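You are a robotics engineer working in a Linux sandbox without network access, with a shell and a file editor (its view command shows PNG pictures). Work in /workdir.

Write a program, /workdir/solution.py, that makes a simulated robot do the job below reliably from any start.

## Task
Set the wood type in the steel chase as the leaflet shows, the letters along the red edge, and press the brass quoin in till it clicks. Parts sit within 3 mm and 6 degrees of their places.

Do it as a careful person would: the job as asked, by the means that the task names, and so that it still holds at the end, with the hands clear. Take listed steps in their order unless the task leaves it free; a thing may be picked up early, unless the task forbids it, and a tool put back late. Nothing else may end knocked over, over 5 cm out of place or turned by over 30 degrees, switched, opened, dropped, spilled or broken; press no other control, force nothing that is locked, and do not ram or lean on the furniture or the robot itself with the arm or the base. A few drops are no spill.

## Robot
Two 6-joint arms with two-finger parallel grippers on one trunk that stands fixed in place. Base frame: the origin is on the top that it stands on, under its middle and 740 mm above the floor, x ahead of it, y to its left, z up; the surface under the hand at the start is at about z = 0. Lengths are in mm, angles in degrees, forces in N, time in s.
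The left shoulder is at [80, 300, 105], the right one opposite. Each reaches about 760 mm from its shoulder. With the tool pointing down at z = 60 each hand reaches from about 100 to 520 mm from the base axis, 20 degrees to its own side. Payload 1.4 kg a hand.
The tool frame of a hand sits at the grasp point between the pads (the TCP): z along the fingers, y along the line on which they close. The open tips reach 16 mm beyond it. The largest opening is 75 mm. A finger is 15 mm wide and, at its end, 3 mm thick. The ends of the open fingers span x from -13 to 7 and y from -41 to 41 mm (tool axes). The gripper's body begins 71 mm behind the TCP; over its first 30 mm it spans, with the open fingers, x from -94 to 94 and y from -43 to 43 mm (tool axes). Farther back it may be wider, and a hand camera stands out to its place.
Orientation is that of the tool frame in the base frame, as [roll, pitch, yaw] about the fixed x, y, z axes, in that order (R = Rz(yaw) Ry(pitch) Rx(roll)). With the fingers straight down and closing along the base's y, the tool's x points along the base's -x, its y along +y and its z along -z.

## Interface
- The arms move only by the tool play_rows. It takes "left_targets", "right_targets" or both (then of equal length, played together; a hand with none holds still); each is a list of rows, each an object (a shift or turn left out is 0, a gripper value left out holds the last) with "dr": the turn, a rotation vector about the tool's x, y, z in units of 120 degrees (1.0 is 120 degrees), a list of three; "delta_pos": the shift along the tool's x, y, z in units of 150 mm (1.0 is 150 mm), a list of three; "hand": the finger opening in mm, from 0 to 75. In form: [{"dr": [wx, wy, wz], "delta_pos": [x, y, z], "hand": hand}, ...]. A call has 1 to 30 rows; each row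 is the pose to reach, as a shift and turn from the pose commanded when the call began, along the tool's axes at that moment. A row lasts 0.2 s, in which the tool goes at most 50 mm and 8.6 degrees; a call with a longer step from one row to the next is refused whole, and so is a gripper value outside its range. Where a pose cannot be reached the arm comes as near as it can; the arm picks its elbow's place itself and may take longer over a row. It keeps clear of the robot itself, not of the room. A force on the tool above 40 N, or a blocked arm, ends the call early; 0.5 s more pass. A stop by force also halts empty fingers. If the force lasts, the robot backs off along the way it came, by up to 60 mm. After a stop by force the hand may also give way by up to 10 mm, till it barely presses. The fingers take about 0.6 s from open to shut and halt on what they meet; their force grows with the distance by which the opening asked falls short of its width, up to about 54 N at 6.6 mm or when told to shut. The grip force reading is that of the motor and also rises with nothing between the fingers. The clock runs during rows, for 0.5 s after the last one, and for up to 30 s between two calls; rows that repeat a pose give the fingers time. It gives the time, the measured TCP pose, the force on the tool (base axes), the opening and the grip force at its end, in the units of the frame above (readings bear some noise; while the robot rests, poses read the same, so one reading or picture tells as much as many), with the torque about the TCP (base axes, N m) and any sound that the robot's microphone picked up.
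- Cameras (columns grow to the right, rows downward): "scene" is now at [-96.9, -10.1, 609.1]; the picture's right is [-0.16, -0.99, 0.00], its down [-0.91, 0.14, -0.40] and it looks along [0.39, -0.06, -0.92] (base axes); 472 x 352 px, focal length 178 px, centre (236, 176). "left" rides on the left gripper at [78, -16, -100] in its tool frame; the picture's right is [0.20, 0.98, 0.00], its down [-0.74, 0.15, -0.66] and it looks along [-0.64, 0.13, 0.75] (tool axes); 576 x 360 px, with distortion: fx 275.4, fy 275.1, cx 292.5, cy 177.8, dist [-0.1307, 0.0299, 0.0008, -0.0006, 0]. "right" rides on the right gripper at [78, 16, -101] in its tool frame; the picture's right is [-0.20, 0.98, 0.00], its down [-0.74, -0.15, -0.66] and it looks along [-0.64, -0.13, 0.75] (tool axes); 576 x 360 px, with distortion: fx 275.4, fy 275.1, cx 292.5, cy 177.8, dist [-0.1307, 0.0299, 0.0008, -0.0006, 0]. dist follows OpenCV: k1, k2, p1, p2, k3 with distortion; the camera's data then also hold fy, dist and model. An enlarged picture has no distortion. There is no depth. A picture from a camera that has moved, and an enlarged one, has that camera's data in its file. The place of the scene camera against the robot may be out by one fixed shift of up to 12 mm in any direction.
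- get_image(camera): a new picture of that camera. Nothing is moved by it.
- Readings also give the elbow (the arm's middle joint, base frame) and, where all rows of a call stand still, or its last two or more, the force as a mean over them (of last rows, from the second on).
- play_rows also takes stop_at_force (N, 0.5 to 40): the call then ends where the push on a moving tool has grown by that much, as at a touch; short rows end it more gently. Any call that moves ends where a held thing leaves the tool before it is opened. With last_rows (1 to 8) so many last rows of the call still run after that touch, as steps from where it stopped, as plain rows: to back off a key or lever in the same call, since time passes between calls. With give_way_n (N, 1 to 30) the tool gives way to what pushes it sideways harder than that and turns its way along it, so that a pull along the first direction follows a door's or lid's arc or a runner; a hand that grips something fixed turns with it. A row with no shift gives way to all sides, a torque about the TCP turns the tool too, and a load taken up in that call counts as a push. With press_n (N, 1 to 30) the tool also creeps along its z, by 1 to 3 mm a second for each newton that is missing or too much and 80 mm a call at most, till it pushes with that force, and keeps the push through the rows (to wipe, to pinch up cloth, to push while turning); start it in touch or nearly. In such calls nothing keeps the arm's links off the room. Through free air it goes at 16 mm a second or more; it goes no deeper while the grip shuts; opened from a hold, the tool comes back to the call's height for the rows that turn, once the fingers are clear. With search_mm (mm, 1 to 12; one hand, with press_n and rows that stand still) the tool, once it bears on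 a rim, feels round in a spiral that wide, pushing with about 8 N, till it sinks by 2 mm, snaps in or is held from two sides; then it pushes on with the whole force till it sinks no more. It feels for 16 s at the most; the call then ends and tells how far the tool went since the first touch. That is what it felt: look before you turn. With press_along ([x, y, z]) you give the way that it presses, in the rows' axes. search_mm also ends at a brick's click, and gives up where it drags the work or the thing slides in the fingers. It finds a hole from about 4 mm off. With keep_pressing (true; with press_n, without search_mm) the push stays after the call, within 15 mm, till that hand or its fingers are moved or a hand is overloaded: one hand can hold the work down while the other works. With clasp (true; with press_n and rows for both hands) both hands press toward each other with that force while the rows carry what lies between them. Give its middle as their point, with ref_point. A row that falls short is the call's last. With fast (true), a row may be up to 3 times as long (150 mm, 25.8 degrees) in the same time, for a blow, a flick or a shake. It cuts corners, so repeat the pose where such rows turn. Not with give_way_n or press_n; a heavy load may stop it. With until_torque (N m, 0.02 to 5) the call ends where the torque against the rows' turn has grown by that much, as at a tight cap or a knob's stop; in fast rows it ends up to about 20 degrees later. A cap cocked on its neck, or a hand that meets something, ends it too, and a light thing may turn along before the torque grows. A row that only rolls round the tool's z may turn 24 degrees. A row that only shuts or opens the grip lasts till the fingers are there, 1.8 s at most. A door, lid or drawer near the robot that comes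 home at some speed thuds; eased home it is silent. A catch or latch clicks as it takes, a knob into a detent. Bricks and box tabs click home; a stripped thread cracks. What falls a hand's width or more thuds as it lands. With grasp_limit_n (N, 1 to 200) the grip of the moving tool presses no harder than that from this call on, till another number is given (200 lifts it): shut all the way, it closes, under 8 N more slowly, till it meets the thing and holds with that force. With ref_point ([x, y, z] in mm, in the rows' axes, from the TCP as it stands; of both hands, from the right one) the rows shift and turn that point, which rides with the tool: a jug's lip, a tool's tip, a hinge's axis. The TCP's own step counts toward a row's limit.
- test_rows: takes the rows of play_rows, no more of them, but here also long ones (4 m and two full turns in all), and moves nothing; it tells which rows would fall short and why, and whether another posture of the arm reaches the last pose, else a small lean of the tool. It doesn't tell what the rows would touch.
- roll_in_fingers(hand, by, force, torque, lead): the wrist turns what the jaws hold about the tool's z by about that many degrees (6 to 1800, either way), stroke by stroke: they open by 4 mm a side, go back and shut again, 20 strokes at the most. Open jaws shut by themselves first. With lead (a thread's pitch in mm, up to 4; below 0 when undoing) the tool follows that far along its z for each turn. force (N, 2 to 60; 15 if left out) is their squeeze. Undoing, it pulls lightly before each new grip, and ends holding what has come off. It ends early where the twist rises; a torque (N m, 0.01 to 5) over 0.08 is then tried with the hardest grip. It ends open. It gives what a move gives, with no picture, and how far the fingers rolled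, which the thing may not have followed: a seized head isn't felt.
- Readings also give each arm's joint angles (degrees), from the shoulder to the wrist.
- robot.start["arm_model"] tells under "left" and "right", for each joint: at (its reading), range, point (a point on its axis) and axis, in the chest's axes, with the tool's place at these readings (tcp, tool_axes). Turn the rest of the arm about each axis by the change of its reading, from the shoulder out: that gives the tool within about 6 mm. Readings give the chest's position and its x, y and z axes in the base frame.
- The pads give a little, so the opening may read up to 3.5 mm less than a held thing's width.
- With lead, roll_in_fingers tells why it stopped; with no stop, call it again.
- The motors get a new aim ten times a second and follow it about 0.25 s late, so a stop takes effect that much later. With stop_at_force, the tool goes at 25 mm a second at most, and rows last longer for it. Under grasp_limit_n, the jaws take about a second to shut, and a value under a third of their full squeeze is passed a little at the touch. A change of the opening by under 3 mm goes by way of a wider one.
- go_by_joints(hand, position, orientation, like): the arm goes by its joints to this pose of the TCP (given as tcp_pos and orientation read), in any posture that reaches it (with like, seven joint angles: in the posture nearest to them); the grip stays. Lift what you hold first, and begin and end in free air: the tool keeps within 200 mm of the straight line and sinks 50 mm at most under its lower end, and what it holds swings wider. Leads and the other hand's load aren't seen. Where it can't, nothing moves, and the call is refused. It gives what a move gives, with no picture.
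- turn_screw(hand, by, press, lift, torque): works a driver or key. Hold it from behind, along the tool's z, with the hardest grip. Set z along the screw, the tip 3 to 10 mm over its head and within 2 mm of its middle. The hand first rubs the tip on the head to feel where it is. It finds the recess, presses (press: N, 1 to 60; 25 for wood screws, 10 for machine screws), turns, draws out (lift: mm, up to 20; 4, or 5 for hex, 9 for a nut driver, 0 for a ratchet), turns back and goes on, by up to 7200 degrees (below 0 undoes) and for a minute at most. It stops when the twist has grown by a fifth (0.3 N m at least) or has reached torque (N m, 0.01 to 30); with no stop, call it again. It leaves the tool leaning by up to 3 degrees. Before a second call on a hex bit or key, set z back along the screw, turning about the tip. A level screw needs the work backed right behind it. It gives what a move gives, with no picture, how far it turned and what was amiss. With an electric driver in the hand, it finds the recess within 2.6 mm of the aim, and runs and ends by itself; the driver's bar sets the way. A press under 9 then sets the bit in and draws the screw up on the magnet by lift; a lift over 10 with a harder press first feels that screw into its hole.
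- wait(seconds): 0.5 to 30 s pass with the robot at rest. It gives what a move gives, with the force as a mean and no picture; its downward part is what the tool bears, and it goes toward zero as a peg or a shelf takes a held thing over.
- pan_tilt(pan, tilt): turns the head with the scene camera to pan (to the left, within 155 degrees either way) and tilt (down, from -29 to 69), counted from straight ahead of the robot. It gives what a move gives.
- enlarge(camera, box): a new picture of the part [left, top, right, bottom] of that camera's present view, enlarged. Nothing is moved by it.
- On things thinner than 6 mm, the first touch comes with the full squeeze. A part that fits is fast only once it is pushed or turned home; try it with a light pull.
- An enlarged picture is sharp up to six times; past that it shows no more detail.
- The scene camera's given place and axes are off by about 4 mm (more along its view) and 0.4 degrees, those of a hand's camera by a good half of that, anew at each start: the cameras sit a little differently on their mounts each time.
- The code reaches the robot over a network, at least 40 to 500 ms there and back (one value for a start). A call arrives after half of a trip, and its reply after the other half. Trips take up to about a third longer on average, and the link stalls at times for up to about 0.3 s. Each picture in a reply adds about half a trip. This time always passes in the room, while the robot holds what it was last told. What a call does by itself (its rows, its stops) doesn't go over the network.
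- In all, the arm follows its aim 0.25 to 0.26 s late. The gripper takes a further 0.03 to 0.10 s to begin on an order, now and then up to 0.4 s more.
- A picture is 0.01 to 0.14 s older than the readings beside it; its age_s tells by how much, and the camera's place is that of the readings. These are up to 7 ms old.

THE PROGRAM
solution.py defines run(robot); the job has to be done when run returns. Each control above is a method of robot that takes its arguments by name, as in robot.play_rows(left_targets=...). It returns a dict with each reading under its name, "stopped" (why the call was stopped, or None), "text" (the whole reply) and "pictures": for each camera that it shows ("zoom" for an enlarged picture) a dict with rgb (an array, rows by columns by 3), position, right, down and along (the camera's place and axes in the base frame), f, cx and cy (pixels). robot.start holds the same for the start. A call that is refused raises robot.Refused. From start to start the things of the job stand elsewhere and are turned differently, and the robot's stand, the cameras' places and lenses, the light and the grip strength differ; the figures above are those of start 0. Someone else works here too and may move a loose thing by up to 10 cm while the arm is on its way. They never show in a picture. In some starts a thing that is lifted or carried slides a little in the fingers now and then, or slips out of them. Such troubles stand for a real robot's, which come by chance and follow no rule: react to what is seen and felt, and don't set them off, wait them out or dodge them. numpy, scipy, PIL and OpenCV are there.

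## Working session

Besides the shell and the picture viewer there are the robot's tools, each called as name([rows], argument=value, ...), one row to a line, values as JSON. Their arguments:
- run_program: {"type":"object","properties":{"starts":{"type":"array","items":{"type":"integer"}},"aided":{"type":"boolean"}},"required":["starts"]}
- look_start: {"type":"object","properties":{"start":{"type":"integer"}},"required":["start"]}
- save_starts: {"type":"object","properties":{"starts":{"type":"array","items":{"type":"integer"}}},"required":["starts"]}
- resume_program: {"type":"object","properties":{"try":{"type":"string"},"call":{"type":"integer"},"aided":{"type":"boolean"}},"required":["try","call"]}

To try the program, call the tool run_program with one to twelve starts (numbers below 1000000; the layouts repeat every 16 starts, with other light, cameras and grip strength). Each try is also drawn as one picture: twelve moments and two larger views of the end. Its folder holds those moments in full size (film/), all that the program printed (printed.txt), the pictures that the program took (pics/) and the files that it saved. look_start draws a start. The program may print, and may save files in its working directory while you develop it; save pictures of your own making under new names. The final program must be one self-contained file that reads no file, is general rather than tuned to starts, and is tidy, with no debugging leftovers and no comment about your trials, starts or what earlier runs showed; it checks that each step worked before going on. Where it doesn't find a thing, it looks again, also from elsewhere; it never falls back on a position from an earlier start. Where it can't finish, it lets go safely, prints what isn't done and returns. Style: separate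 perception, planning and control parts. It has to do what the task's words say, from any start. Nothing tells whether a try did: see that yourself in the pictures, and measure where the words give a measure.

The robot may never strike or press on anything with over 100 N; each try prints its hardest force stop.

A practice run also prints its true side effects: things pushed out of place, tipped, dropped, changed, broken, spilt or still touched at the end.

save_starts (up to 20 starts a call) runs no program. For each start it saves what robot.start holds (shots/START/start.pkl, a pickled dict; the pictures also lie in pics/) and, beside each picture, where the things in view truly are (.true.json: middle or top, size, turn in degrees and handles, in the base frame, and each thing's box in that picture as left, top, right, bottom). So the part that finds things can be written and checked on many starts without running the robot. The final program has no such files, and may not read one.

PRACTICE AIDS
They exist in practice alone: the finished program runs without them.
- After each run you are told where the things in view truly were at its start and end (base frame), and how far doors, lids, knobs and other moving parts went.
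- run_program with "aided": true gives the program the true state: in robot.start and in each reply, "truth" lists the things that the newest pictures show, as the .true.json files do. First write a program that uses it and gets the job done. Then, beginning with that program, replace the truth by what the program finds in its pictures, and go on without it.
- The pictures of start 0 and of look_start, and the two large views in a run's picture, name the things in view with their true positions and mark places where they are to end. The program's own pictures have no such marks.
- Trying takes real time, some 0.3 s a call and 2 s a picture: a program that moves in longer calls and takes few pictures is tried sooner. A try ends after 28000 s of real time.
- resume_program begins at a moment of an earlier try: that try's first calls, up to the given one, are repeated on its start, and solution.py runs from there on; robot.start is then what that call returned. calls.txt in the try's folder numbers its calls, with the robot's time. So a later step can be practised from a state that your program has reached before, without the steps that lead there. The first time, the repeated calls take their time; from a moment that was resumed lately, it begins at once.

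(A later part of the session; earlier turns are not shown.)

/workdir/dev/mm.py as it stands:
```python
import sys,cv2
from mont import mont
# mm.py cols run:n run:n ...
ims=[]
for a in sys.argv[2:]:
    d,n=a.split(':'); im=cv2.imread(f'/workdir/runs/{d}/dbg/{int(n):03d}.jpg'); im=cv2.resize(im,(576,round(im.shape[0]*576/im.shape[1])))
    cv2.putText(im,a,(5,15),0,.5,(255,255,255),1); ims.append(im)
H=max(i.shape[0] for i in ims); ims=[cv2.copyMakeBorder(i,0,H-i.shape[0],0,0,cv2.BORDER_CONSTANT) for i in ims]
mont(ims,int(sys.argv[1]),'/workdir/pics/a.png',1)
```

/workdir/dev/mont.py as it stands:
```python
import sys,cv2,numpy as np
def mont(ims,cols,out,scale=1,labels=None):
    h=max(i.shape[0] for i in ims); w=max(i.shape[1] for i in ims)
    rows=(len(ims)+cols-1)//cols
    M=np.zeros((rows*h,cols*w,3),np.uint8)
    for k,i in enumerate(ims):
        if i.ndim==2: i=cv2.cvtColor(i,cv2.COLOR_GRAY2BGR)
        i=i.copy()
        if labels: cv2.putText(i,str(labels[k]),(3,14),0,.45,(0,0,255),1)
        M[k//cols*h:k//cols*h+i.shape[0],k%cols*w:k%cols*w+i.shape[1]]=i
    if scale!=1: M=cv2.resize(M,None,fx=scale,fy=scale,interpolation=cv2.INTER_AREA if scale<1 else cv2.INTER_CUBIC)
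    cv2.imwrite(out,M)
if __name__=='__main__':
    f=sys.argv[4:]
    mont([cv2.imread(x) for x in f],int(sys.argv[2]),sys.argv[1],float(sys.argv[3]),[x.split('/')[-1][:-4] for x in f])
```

View /workdir/pics/a.png

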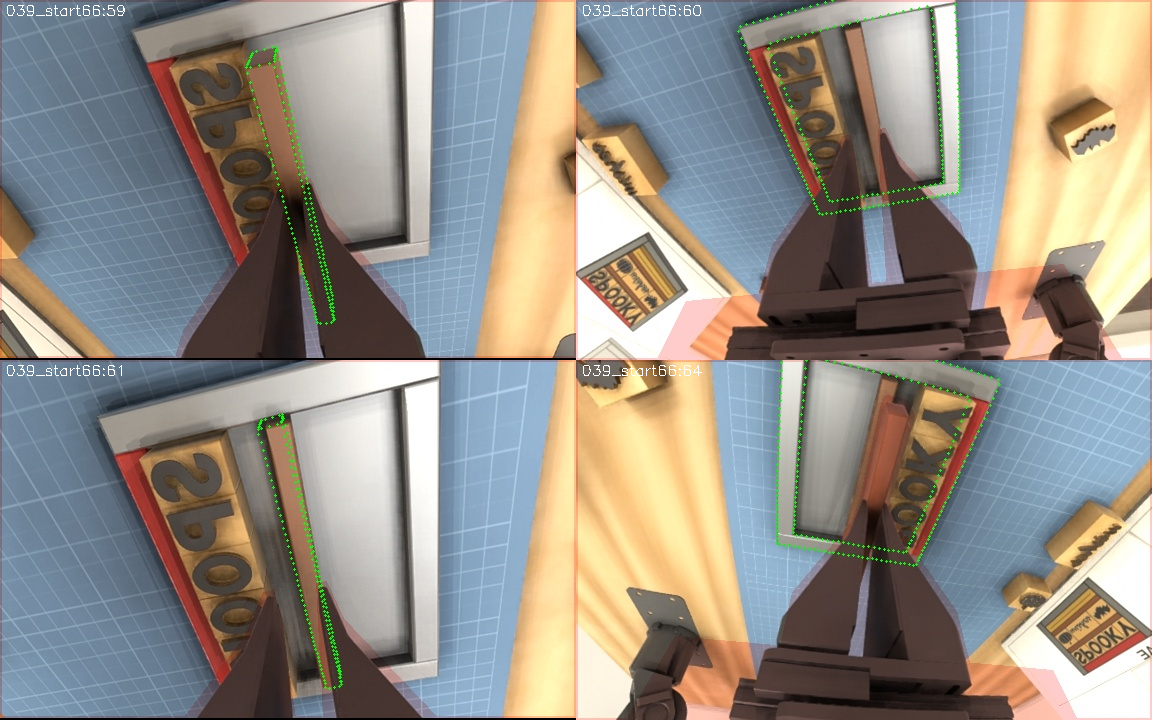

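```bash
cd /workdir; for s in 82 66; do grep -B7 "has shifted" runs/039_start$s/trace.txt | grep -v settle | cut -c1-130; done; grep -B5 -A2 -E "didn't get|STOP None" runs/039_start89/trace.txt | cut -c1-210; grep -c "" runs/039_start89/trace.txt; grep -E "== move" runs/039_start89/trace.txt | cut -c1-100 | sed -n 9,20p
```

```text
[240] gripped 26.9 28 57.0 
[244] look right (array([1.3, 5.7, 0.4]), np.True_) 
[244] chase 0.76 [-0.19 -0.03 -0.    0.   -0.    0.09] #36
[245] fit_held 0.9 [ 4.   0.  -2.6] across -1.8 swing -1.0 
[245] held S 0.9 26.9 #37
[245] TROUBLE the S has shifted in the fingers 
[65] gripped 27.2 28 56.9 
[69] look right (array([-6.4, 10.4, -1.9]), np.True_) 
[69] chase 0.72 [0.29 0.57 0.   0.   0.   0.18] #6
[70]    swung 0.04 0.86 
[70] fit_held 0.86 [-6.1 -0.   0.7] across 4.6 swing -0.7 
[70] held Y 0.86 27.2 #7
[70] TROUBLE the Y has shifted in the fingers 
--
[272] gripped 26.9 28 56.9 
[276] look right (array([1.1, 5.2, 0.3]), np.True_) 
[276] chase 0.73 [-0.16 -0.04 -0.    0.   -0.    0.07] #39
[277] fit_held 0.9 [ 4.4  0.  -2.9] across -2.0 swing -0.9 
[277] held S 0.9 26.9 #40
[277] TROUBLE the S has shifted in the fingers 
[344] look left (array([ 0.8, -2.7, -1.1]), True) 
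[345] inspect S 0.62 [-0.3 -0.6  0.  -0.  -0.   0.1] #45
[345] rival S 0.62 [-0.3 -0.6  0.  -0.  -0.   0.1] #46
[348]    settle 1 [-0.2 -1.5  0.7 -0.2  0.   0. ] 
[353]    settle 3 [ 1.  -1.5  4.9 -0.5 -0.2 -0.1] 
[353] TROUBLE the hand didn't get to the S 
[355] step 5 S None 0 
[355] == move S [ 136. -221.    9.] right [ 277. -286.   14.] 20.1 lean 20 0 
--
[362] look right (array([ 0.5, -0.1, -0.2]), True) 
[363] inspect S 0.54 [ 0.1  0.1 -0.   0.   0.  -0.3] #47
[363] rival S 0.54 [ 0.1  0.1 -0.   0.   0.  -0.4] #48
[363] seed [ 146. -241.   20.] 0.25 pumpkin 0.4 [ 131. -227.   15.] 90 
[365]    settle 0 [ 0.3  0.7  0.4 -0.   0.4  0.3] 
[367] STOP None ["right hand out of reach, approached as far as the arm can: row 1 (row 1: the arm would meet the robot's body; short by 6.0 mm and 1.0 degrees)"] 40.0 [ 150. -232.   34.] 
[368] sync True 
[368] TROUBLE the right arm was stopped: out of reach 
512
[222] == move O [ 220. -300.   16.] right set 3.5 lean 0 0.0 
[254] == move P [313. 329.  16.] left [217. 114.  16.] 7.0 lean 0 0 
[260] == move P [313. 328.  16.] left [217. 114.  16.] 7.0 lean 0 0 
[281] == move P [216. 113.  16.] right set 2.3 lean 0 0.0 
[335] == move S [ 136. -220.    9.] left [237. 114.  16.] 15.5 lean 38 0 
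[341] == move S [ 136. -220.    9.] left [397. -66.  14.] 19.5 lean 29 0 
[355] == move S [ 136. -221.    9.] right [ 277. -286.   14.] 20.1 lean 20 0 
[370] == move S [ 136. -221.    9.] right [ 277. -286.   14.] 18.4 lean 29 0 
[391] == move S [ 275. -287.   14.] right [ 357. -246.   16.] 8.8 lean 38 0 
[415] == move S [ 358. -244.   16.] right set 1.9 lean 0 0.0 
[443] == move strip [ 261. -207.   15.] right set 2.1 lean 0 0.0 
[488] == move bat [ 385. -326.   16.] right set 2.1 lean 0 0.0 
```

```bash
cd /workdir; for f in runs/0[23]*/trace.txt; do grep -H -B1 "held thing left the tool; the commanded pose is now the measured one \[" $f | grep -v "^--" | sed -e 's/runs.//' -e 's/.trace.txt//' -e 's/: the held thing left the tool; the commanded pose is now the measured one//' | cut -c1-110; done | head -50
```

```text
023_start61-[294] gripped 6.9 8.0 53.7 
023_start61:[297] STOP stopped in row 13 (left hand) [] 0.1 [339. 147.  74.] 
032_start72-[534] gripped 26.7 28 56.6 
032_start72:[537] STOP stopped in row 10 (left hand) [] 0.1 [328. 298.  75.] 
032_start72-[713] gripped 28.8 30 57.1 
032_start72:[716] STOP stopped in row 11 (left hand) [] 0.2 [232. 127.  75.] 
034_start76-[1233] gripped 13.2 14.0 56.2 
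034_start76:[1236] STOP stopped in row 12 (left hand) [] 0.0 [299. 108.  72.] 
039_start82-[503] TROUBLE the pumpkin slipped out of the right hand 
039_start82:[504] STOP stopped in row 1 (right hand) [] 0.0 [441. -92.  74.] 
039_start85-[154] gripped 26.9 28 54.3 
039_start85:[157] STOP stopped in row 13 (right hand) [] 0.0 [286. -36.  75.] 
039_start85-[562] gripped 29.0 30 55.2 
039_start85:[565] STOP stopped in row 14 (right hand) [] 0.0 [264. -80.  76.] 
039_start90-[479] gripped 29.0 30 55.2 
039_start90:[482] STOP stopped in row 10 (right hand) [] 0.0 [ 247. -171.   76.] 
039_start90-[561]    settle 3 [-0.9 -0.3 13.1  0.7 -0.4 -0.2] 
039_start90:[563] STOP stopped in row 1 (right hand) [] 0.1 [ 406. -228.   61.] 
```

```bash
cd /workdir; for f in runs/023_start61 runs/032_start72 runs/039_start8[25] runs/039_start90; do echo $f; grep -E "== move|slipped" $f/trace.txt | grep -B1 -A1 slipped | grep -v "^--" | cut -c1-85; done; grep -B12 -A6 "563\] STOP" runs/039_start90/trace.txt | cut -c1-120
```

```text
runs/023_start61
[284] == move strip [ 35. 149.   9.] left [369. 151.  15.] 8.1 lean 10 27 
[298] TROUBLE the strip slipped out of the left hand 
[299] == move strip [ 318. -315.   15.] right set 2.0 lean 0 0.0 
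runs/032_start72
[326] == move O [441.  -7.  16.] right [266.  28.  16.] 7.3 lean 20 0 
[342] TROUBLE the O slipped out of the right hand 
[347] == move O [406.   7.  16.] left [266.  28.  16.] 6.7 lean 10 0 
[469] == move S [285. 409.  16.] left set 1.8 lean 0 0.0 
[485] TROUBLE the S slipped out of the left hand 
[522] == move S [290. 408.  16.] left [346. 368.  16.] 6.3 lean 0 0 
[526] == move S [289. 408.  16.] left set 1.8 lean 0 0.0 
[538] TROUBLE the S slipped out of the left hand 
[575] == move S [308. 371.  16.] left set 1.8 lean 0 0.0 
[649] == move bat [147.  36.  13.] left [246.  28.  16.] 6.6 lean 0 0 
[662] TROUBLE the bat slipped out of the left hand 
[667] == move bat [151.  55.  14.] right [246.  28.  16.] 6.5 lean 8 0 
[701] == move bat [246.  25.  16.] left set 2.0 lean 0 0.0 
[717] TROUBLE the bat slipped out of the left hand 
[726] == move bat [238.  70.  16.] left set 3.0 lean 0 0.0 
[771] == move word [374. 500.  16.] left set 1.9 lean 0 0.0 
[786] TROUBLE the word slipped out of the left hand 
[879] == move word [379. 470.  16.] left set 1.9 lean 0 0.0 
[912] == move pumpkin [455.  49.  16.] left [386.  68.  16.] 7.4 lean 10 0 
[929] TROUBLE the pumpkin slipped out of the left hand 
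[934] == move pumpkin [373.  77.  16.] left set 1.8 lean 0 0.0 
[999] == move strip [287. -14.  15.] left set 2.0 lean 0 0.0 
[1015] TROUBLE the strip slipped out of the left hand 
[1052] == move strip [234. 144.  22.] right [266. -12.  66.] 19.6 lean 45 0 
runs/039_start82
[493] == move pumpkin [451. -85.  16.] right [ 391. -117.   16.] 6.5 lean 10 0 
[503] TROUBLE the pumpkin slipped out of the right hand 
[509] == move pumpkin [448. -84.  16.] right [ 331. -157.   16.] 6.7 lean 0 0 
runs/039_start85
[143] == move O [ 180. -129.   16.] right set 2.7 lean 0 0.0 
[158] TROUBLE the O slipped out of the right hand 
[164] == move O [458. 174.  16.] left [358. 197.  16.] 7.3 lean 10 0 
[551] == move pumpkin [ 211. -349.   16.] right set 2.7 lean 0 0.0 
[566] TROUBLE the pumpkin slipped out of the right hand 
[597] == move pumpkin [ 292. -198.   16.] right set 2.0 lean 0 0.0 
runs/039_start90
[470] == move bat [ 387. -321.   16.] right set 1.8 lean 0 0.0 
[483] TROUBLE the bat slipped out of the right hand 
[516] == move bat [ 400. -221.   21.] right [ 407. -222.   24.] 16.8 lean 38 0 
[541] == move bat [ 404. -227.   24.] right [ 407. -222.   24.] 14.5 lean 0 0 
[564] TROUBLE the bat slipped out of the right hand 
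[571] == move bat [ 405. -224.   24.] right [ 407. -222.   24.] 14.6 lean 0 0 
[541] == move bat [ 404. -227.   24.] right [ 407. -222.   24.] 14.5 lean 0 0 
[544] look right (array([-0.3,  0.2,  0.4]), True) 
[545] inspect bat 0.68 [ 0.8 -0.8  0.   0.   0.   1.7] #72
[545] rival bat 0.69 [ 0.8 -0.8  0.   0.   0.   1.7] #73
[548]    settle 1 [ 0.4  1.1 -1.4 -0.2  0.1  0.7] 
[550]    settle 1 [-0.5  0.  -0.6  0.1  0.1 -0. ] 
[551] gripped 22.3 23.0 56.0 
[555] look right (array([-0.1, -0.1,  0. ]), True) 
[556]    swung 0.6 0.63 
[556] fit_held 0.63 [ 2.   0.5 -2.4] across -0.3 swing -4.9 
[556] held bat 0.63 22.3 #74
[561]    settle 3 [-0.9 -0.3 13.1  0.7 -0.4 -0.2] 
[563] STOP stopped in row 1 (right hand): the held thing left the tool; the commanded pose is now the measured one [] 0.
[564] sync True 
[564] TROUBLE the bat slipped out of the right hand 
[569] sync True 
[570] look right (array([-0.1,  0. , -0.1]), True) 
[571] seed [ 416. -225.   20.] 1.0 bat 0.54 [ 405. -224.   24.] 90 
[571] scan [ 408. -223.    6.] 1 [] #75
```

```bash
cd /workdir; n=$(grep -n "483\] TROUBLE" runs/039_start90/trace.txt | cut -d: -f1); sed -n "$n,$((n+85))p" runs/039_start90/trace.txt | grep -v -E "settle [012]|look|sync|flat/|step|fit_held" | cut -c1-120; python3 dev/mm.py 3 039_start90:68 039_start90:69 039_start90:71 039_start90:72 039_start90:74 039_start90:75
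```

```text
[483] TROUBLE the bat slipped out of the right hand 
[488] chase 0.78 [-0.01 -0.04 -0.    0.   -0.    0.  ] #63
[489] row #64
[489]    level/amiss 0.58 [ 0.   0.4 -0.   0.   0.  -0.6] 0.32 [ 2.9 -0.5  4.5  0.  -4.3 -0.1] 
[489]    in row strip 0.58 [ 0.   0.4 -0.   0.   0.  -0.6] 
[493] scan [ 239. -217.    6.] 1 ['bat'] #65
[516] seed [ 402. -222.   20.] 1.0 bat 0.59 [ 400. -221.   21.] 90 
[516] survey 20 [] #66
[516] == move bat [ 400. -221.   21.] right [ 407. -222.   24.] 16.8 lean 38 0 
[520] inspect bat 0.43 [-0.2  0.6  0.   0.   0.  -1.9] #67
[520] rival bat 0.48 [-0.7  1.1 -0.   0.   0.  -3.2] #68
[525] gripped 22.5 23.0 56.0 
[531]    swung 0.27 0.49 
[531] held bat 0.49 22.5 #69
[537] == move bat [ 407. -221.   24.] right [307. -42.  16.] 8.7 lean 38 0 
[541] inspect bat -0.18 [-0.8  3.3  0.   0.   0.   1.8] #70
[541] rival bat 0.48 [ -22.5   -6.1    0.     0.    -0.  -179.5] #71
[541] == move bat [ 404. -227.   24.] right [ 407. -222.   24.] 14.5 lean 0 0 
[545] inspect bat 0.68 [ 0.8 -0.8  0.   0.   0.   1.7] #72
[545] rival bat 0.69 [ 0.8 -0.8  0.   0.   0.   1.7] #73
[551] gripped 22.3 23.0 56.0 
[556]    swung 0.6 0.63 
[556] held bat 0.63 22.3 #74
[561]    settle 3 [-0.9 -0.3 13.1  0.7 -0.4 -0.2] 
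[563] STOP stopped in row 1 (right hand): the held thing left the tool; the commanded pose is now the measured one [] 0.
[564] TROUBLE the bat slipped out of the right hand 
[571] seed [ 416. -225.   20.] 1.0 bat 0.54 [ 405. -224.   24.] 90 
[571] scan [ 408. -223.    6.] 1 [] #75
[571] == move bat [ 405. -224.   24.] right [ 407. -222.   24.] 14.6 lean 0 0 
[575] inspect bat 0.45 [ 0.1  0.3  0.  -0.  -0.  -0.2] #76
[575] rival bat 0.64 [  17.5   10.3   -0.    90.4 -155.6    0.1] #77
[575] == move bat [ 405. -224.   24.] right [307. -42.  16.] 8.7 lean 38 0 
[579] inspect bat 0.68 [ 0.1 -0.   0.   0.   0.  -0.1] #78
[579] rival bat 0.71 [-0.1 -0.1 -0.   0.   0.  -0.2] #79
[584] gripped 29.0 30.0 55.9 
[589]    swung 0.69 0.69 
[589] held bat 0.69 28.9 #80
[596] == move bat [309. -42.  16.] right set 2.0 lean 0 0.0 
[600] inspect bat 0.69 [-0.8 -1.8  0.   0.   0.   0.2] #81
[600] rival bat 0.92 [  -0.8   -1.8    0.    -0.     0.  -179.7] #82
[600] == move bat [308. -43.  16.] right set 1.9 lean 0 0.0 
[605] inspect bat 0.94 [ 0.3 -0.2 -0.  -0.  -0.   0. ] #83
[611] gripped 28.8 30 56.3 
[615] chase 0.7 [ 0.25 -0.19 -0.   -0.   -0.   -0.08] #84
[616] held bat 0.86 28.8 #85
[621]    settle 3 [-1.1 -0.8  0.  -0.   0.1  0.1] 
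[623] down [-1.1 -8.5 -0.7  0.2 -0.1  0. ] [0.3 0.  3.8] 
```

View /workdir/pics/a.png

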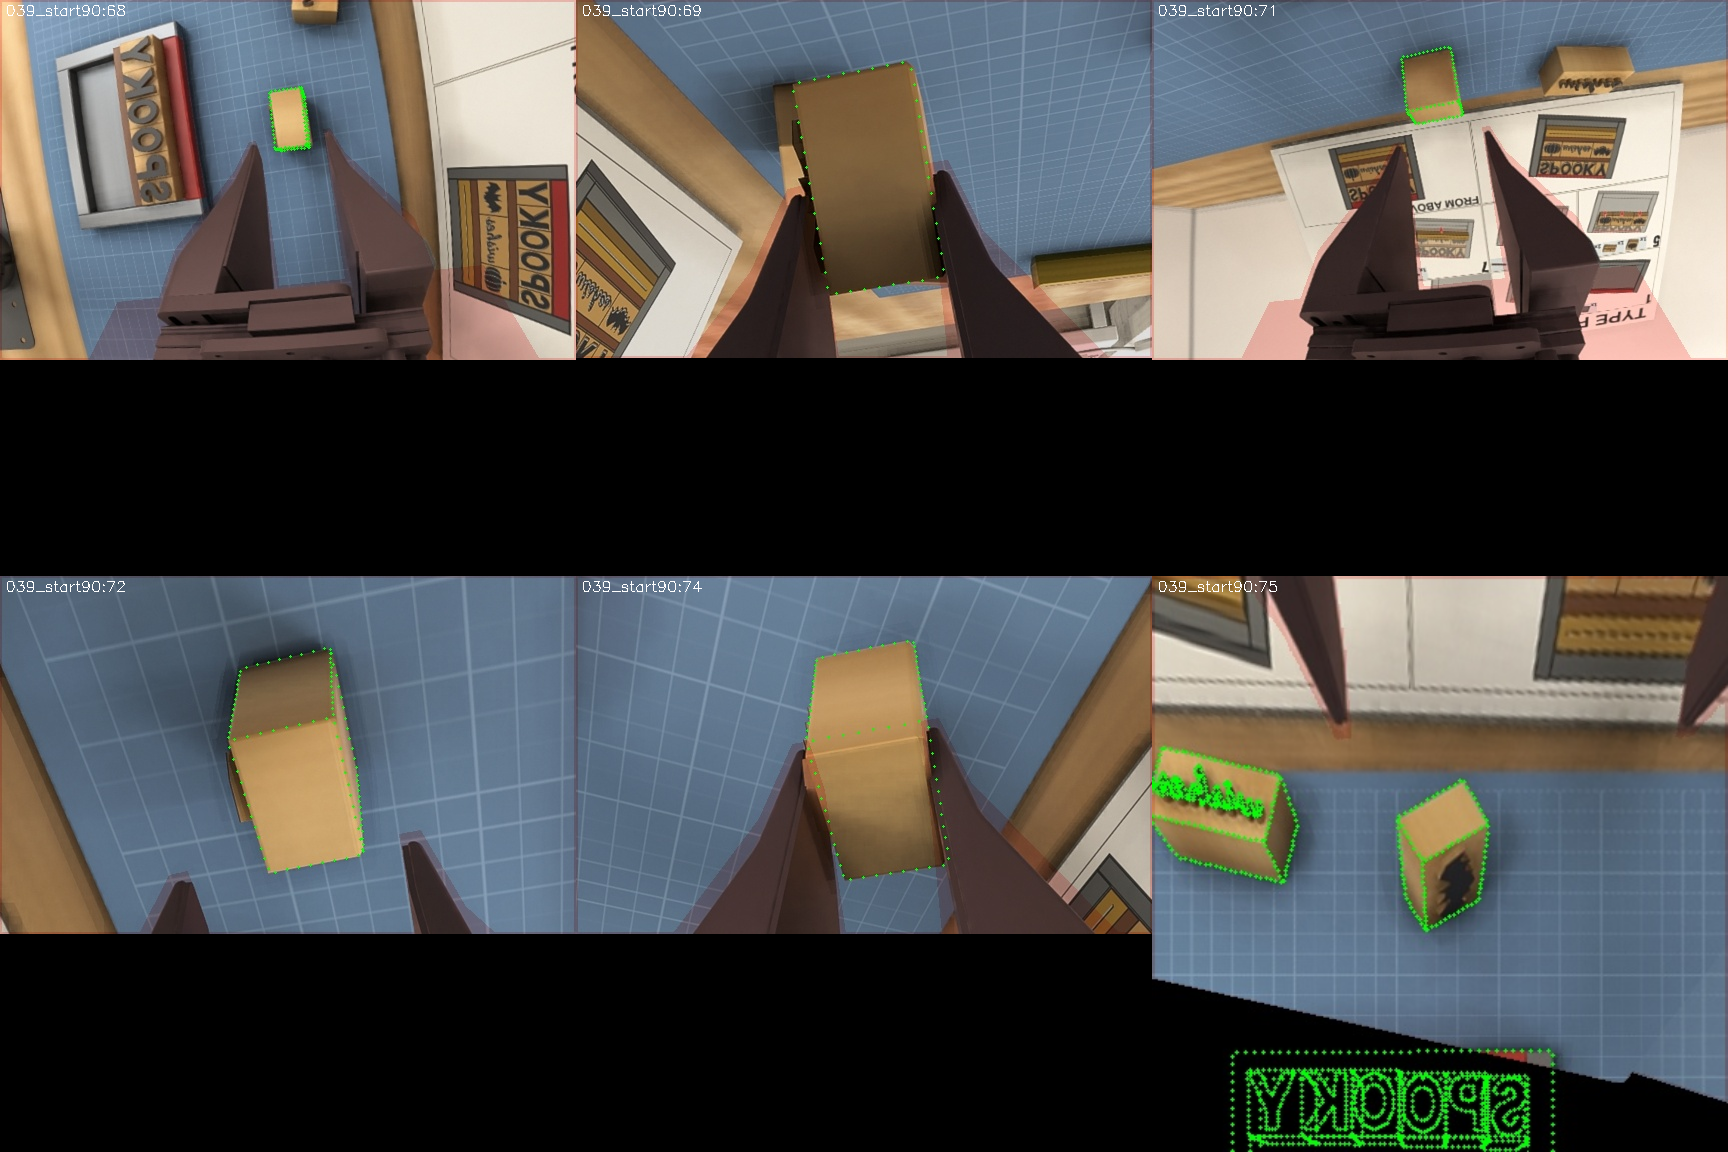

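```bash
cd /workdir && wc -l src/* && ls keep runs | tail -30
```

```text
    13 src/head.py
   100 src/p0_geometry.py
   265 src/p1_things.py
   315 src/p2_view.py
   508 src/p3_things.py
   109 src/p4_scene.py
   115 src/p5_kinematics.py
   388 src/p6_plans.py
   237 src/p7_arm.py
   196 src/p8_eyes.py
   271 src/p9_hands.py
   232 src/pa_job.py
  2749 total
031_start77
031_start86
032_start65
032_start66
032_start68
032_start72
033_start74
033_start75
033_start76
033_start78
034_start76
034_start79
034_start80
034_start81
035_start0
036_start0
037_start82
037_start83
037_start84
037_start85
037_start87
037_start88
038_start82
038_start85
039_start66
039_start82
039_start85
039_start89
039_start90
039_start91
```

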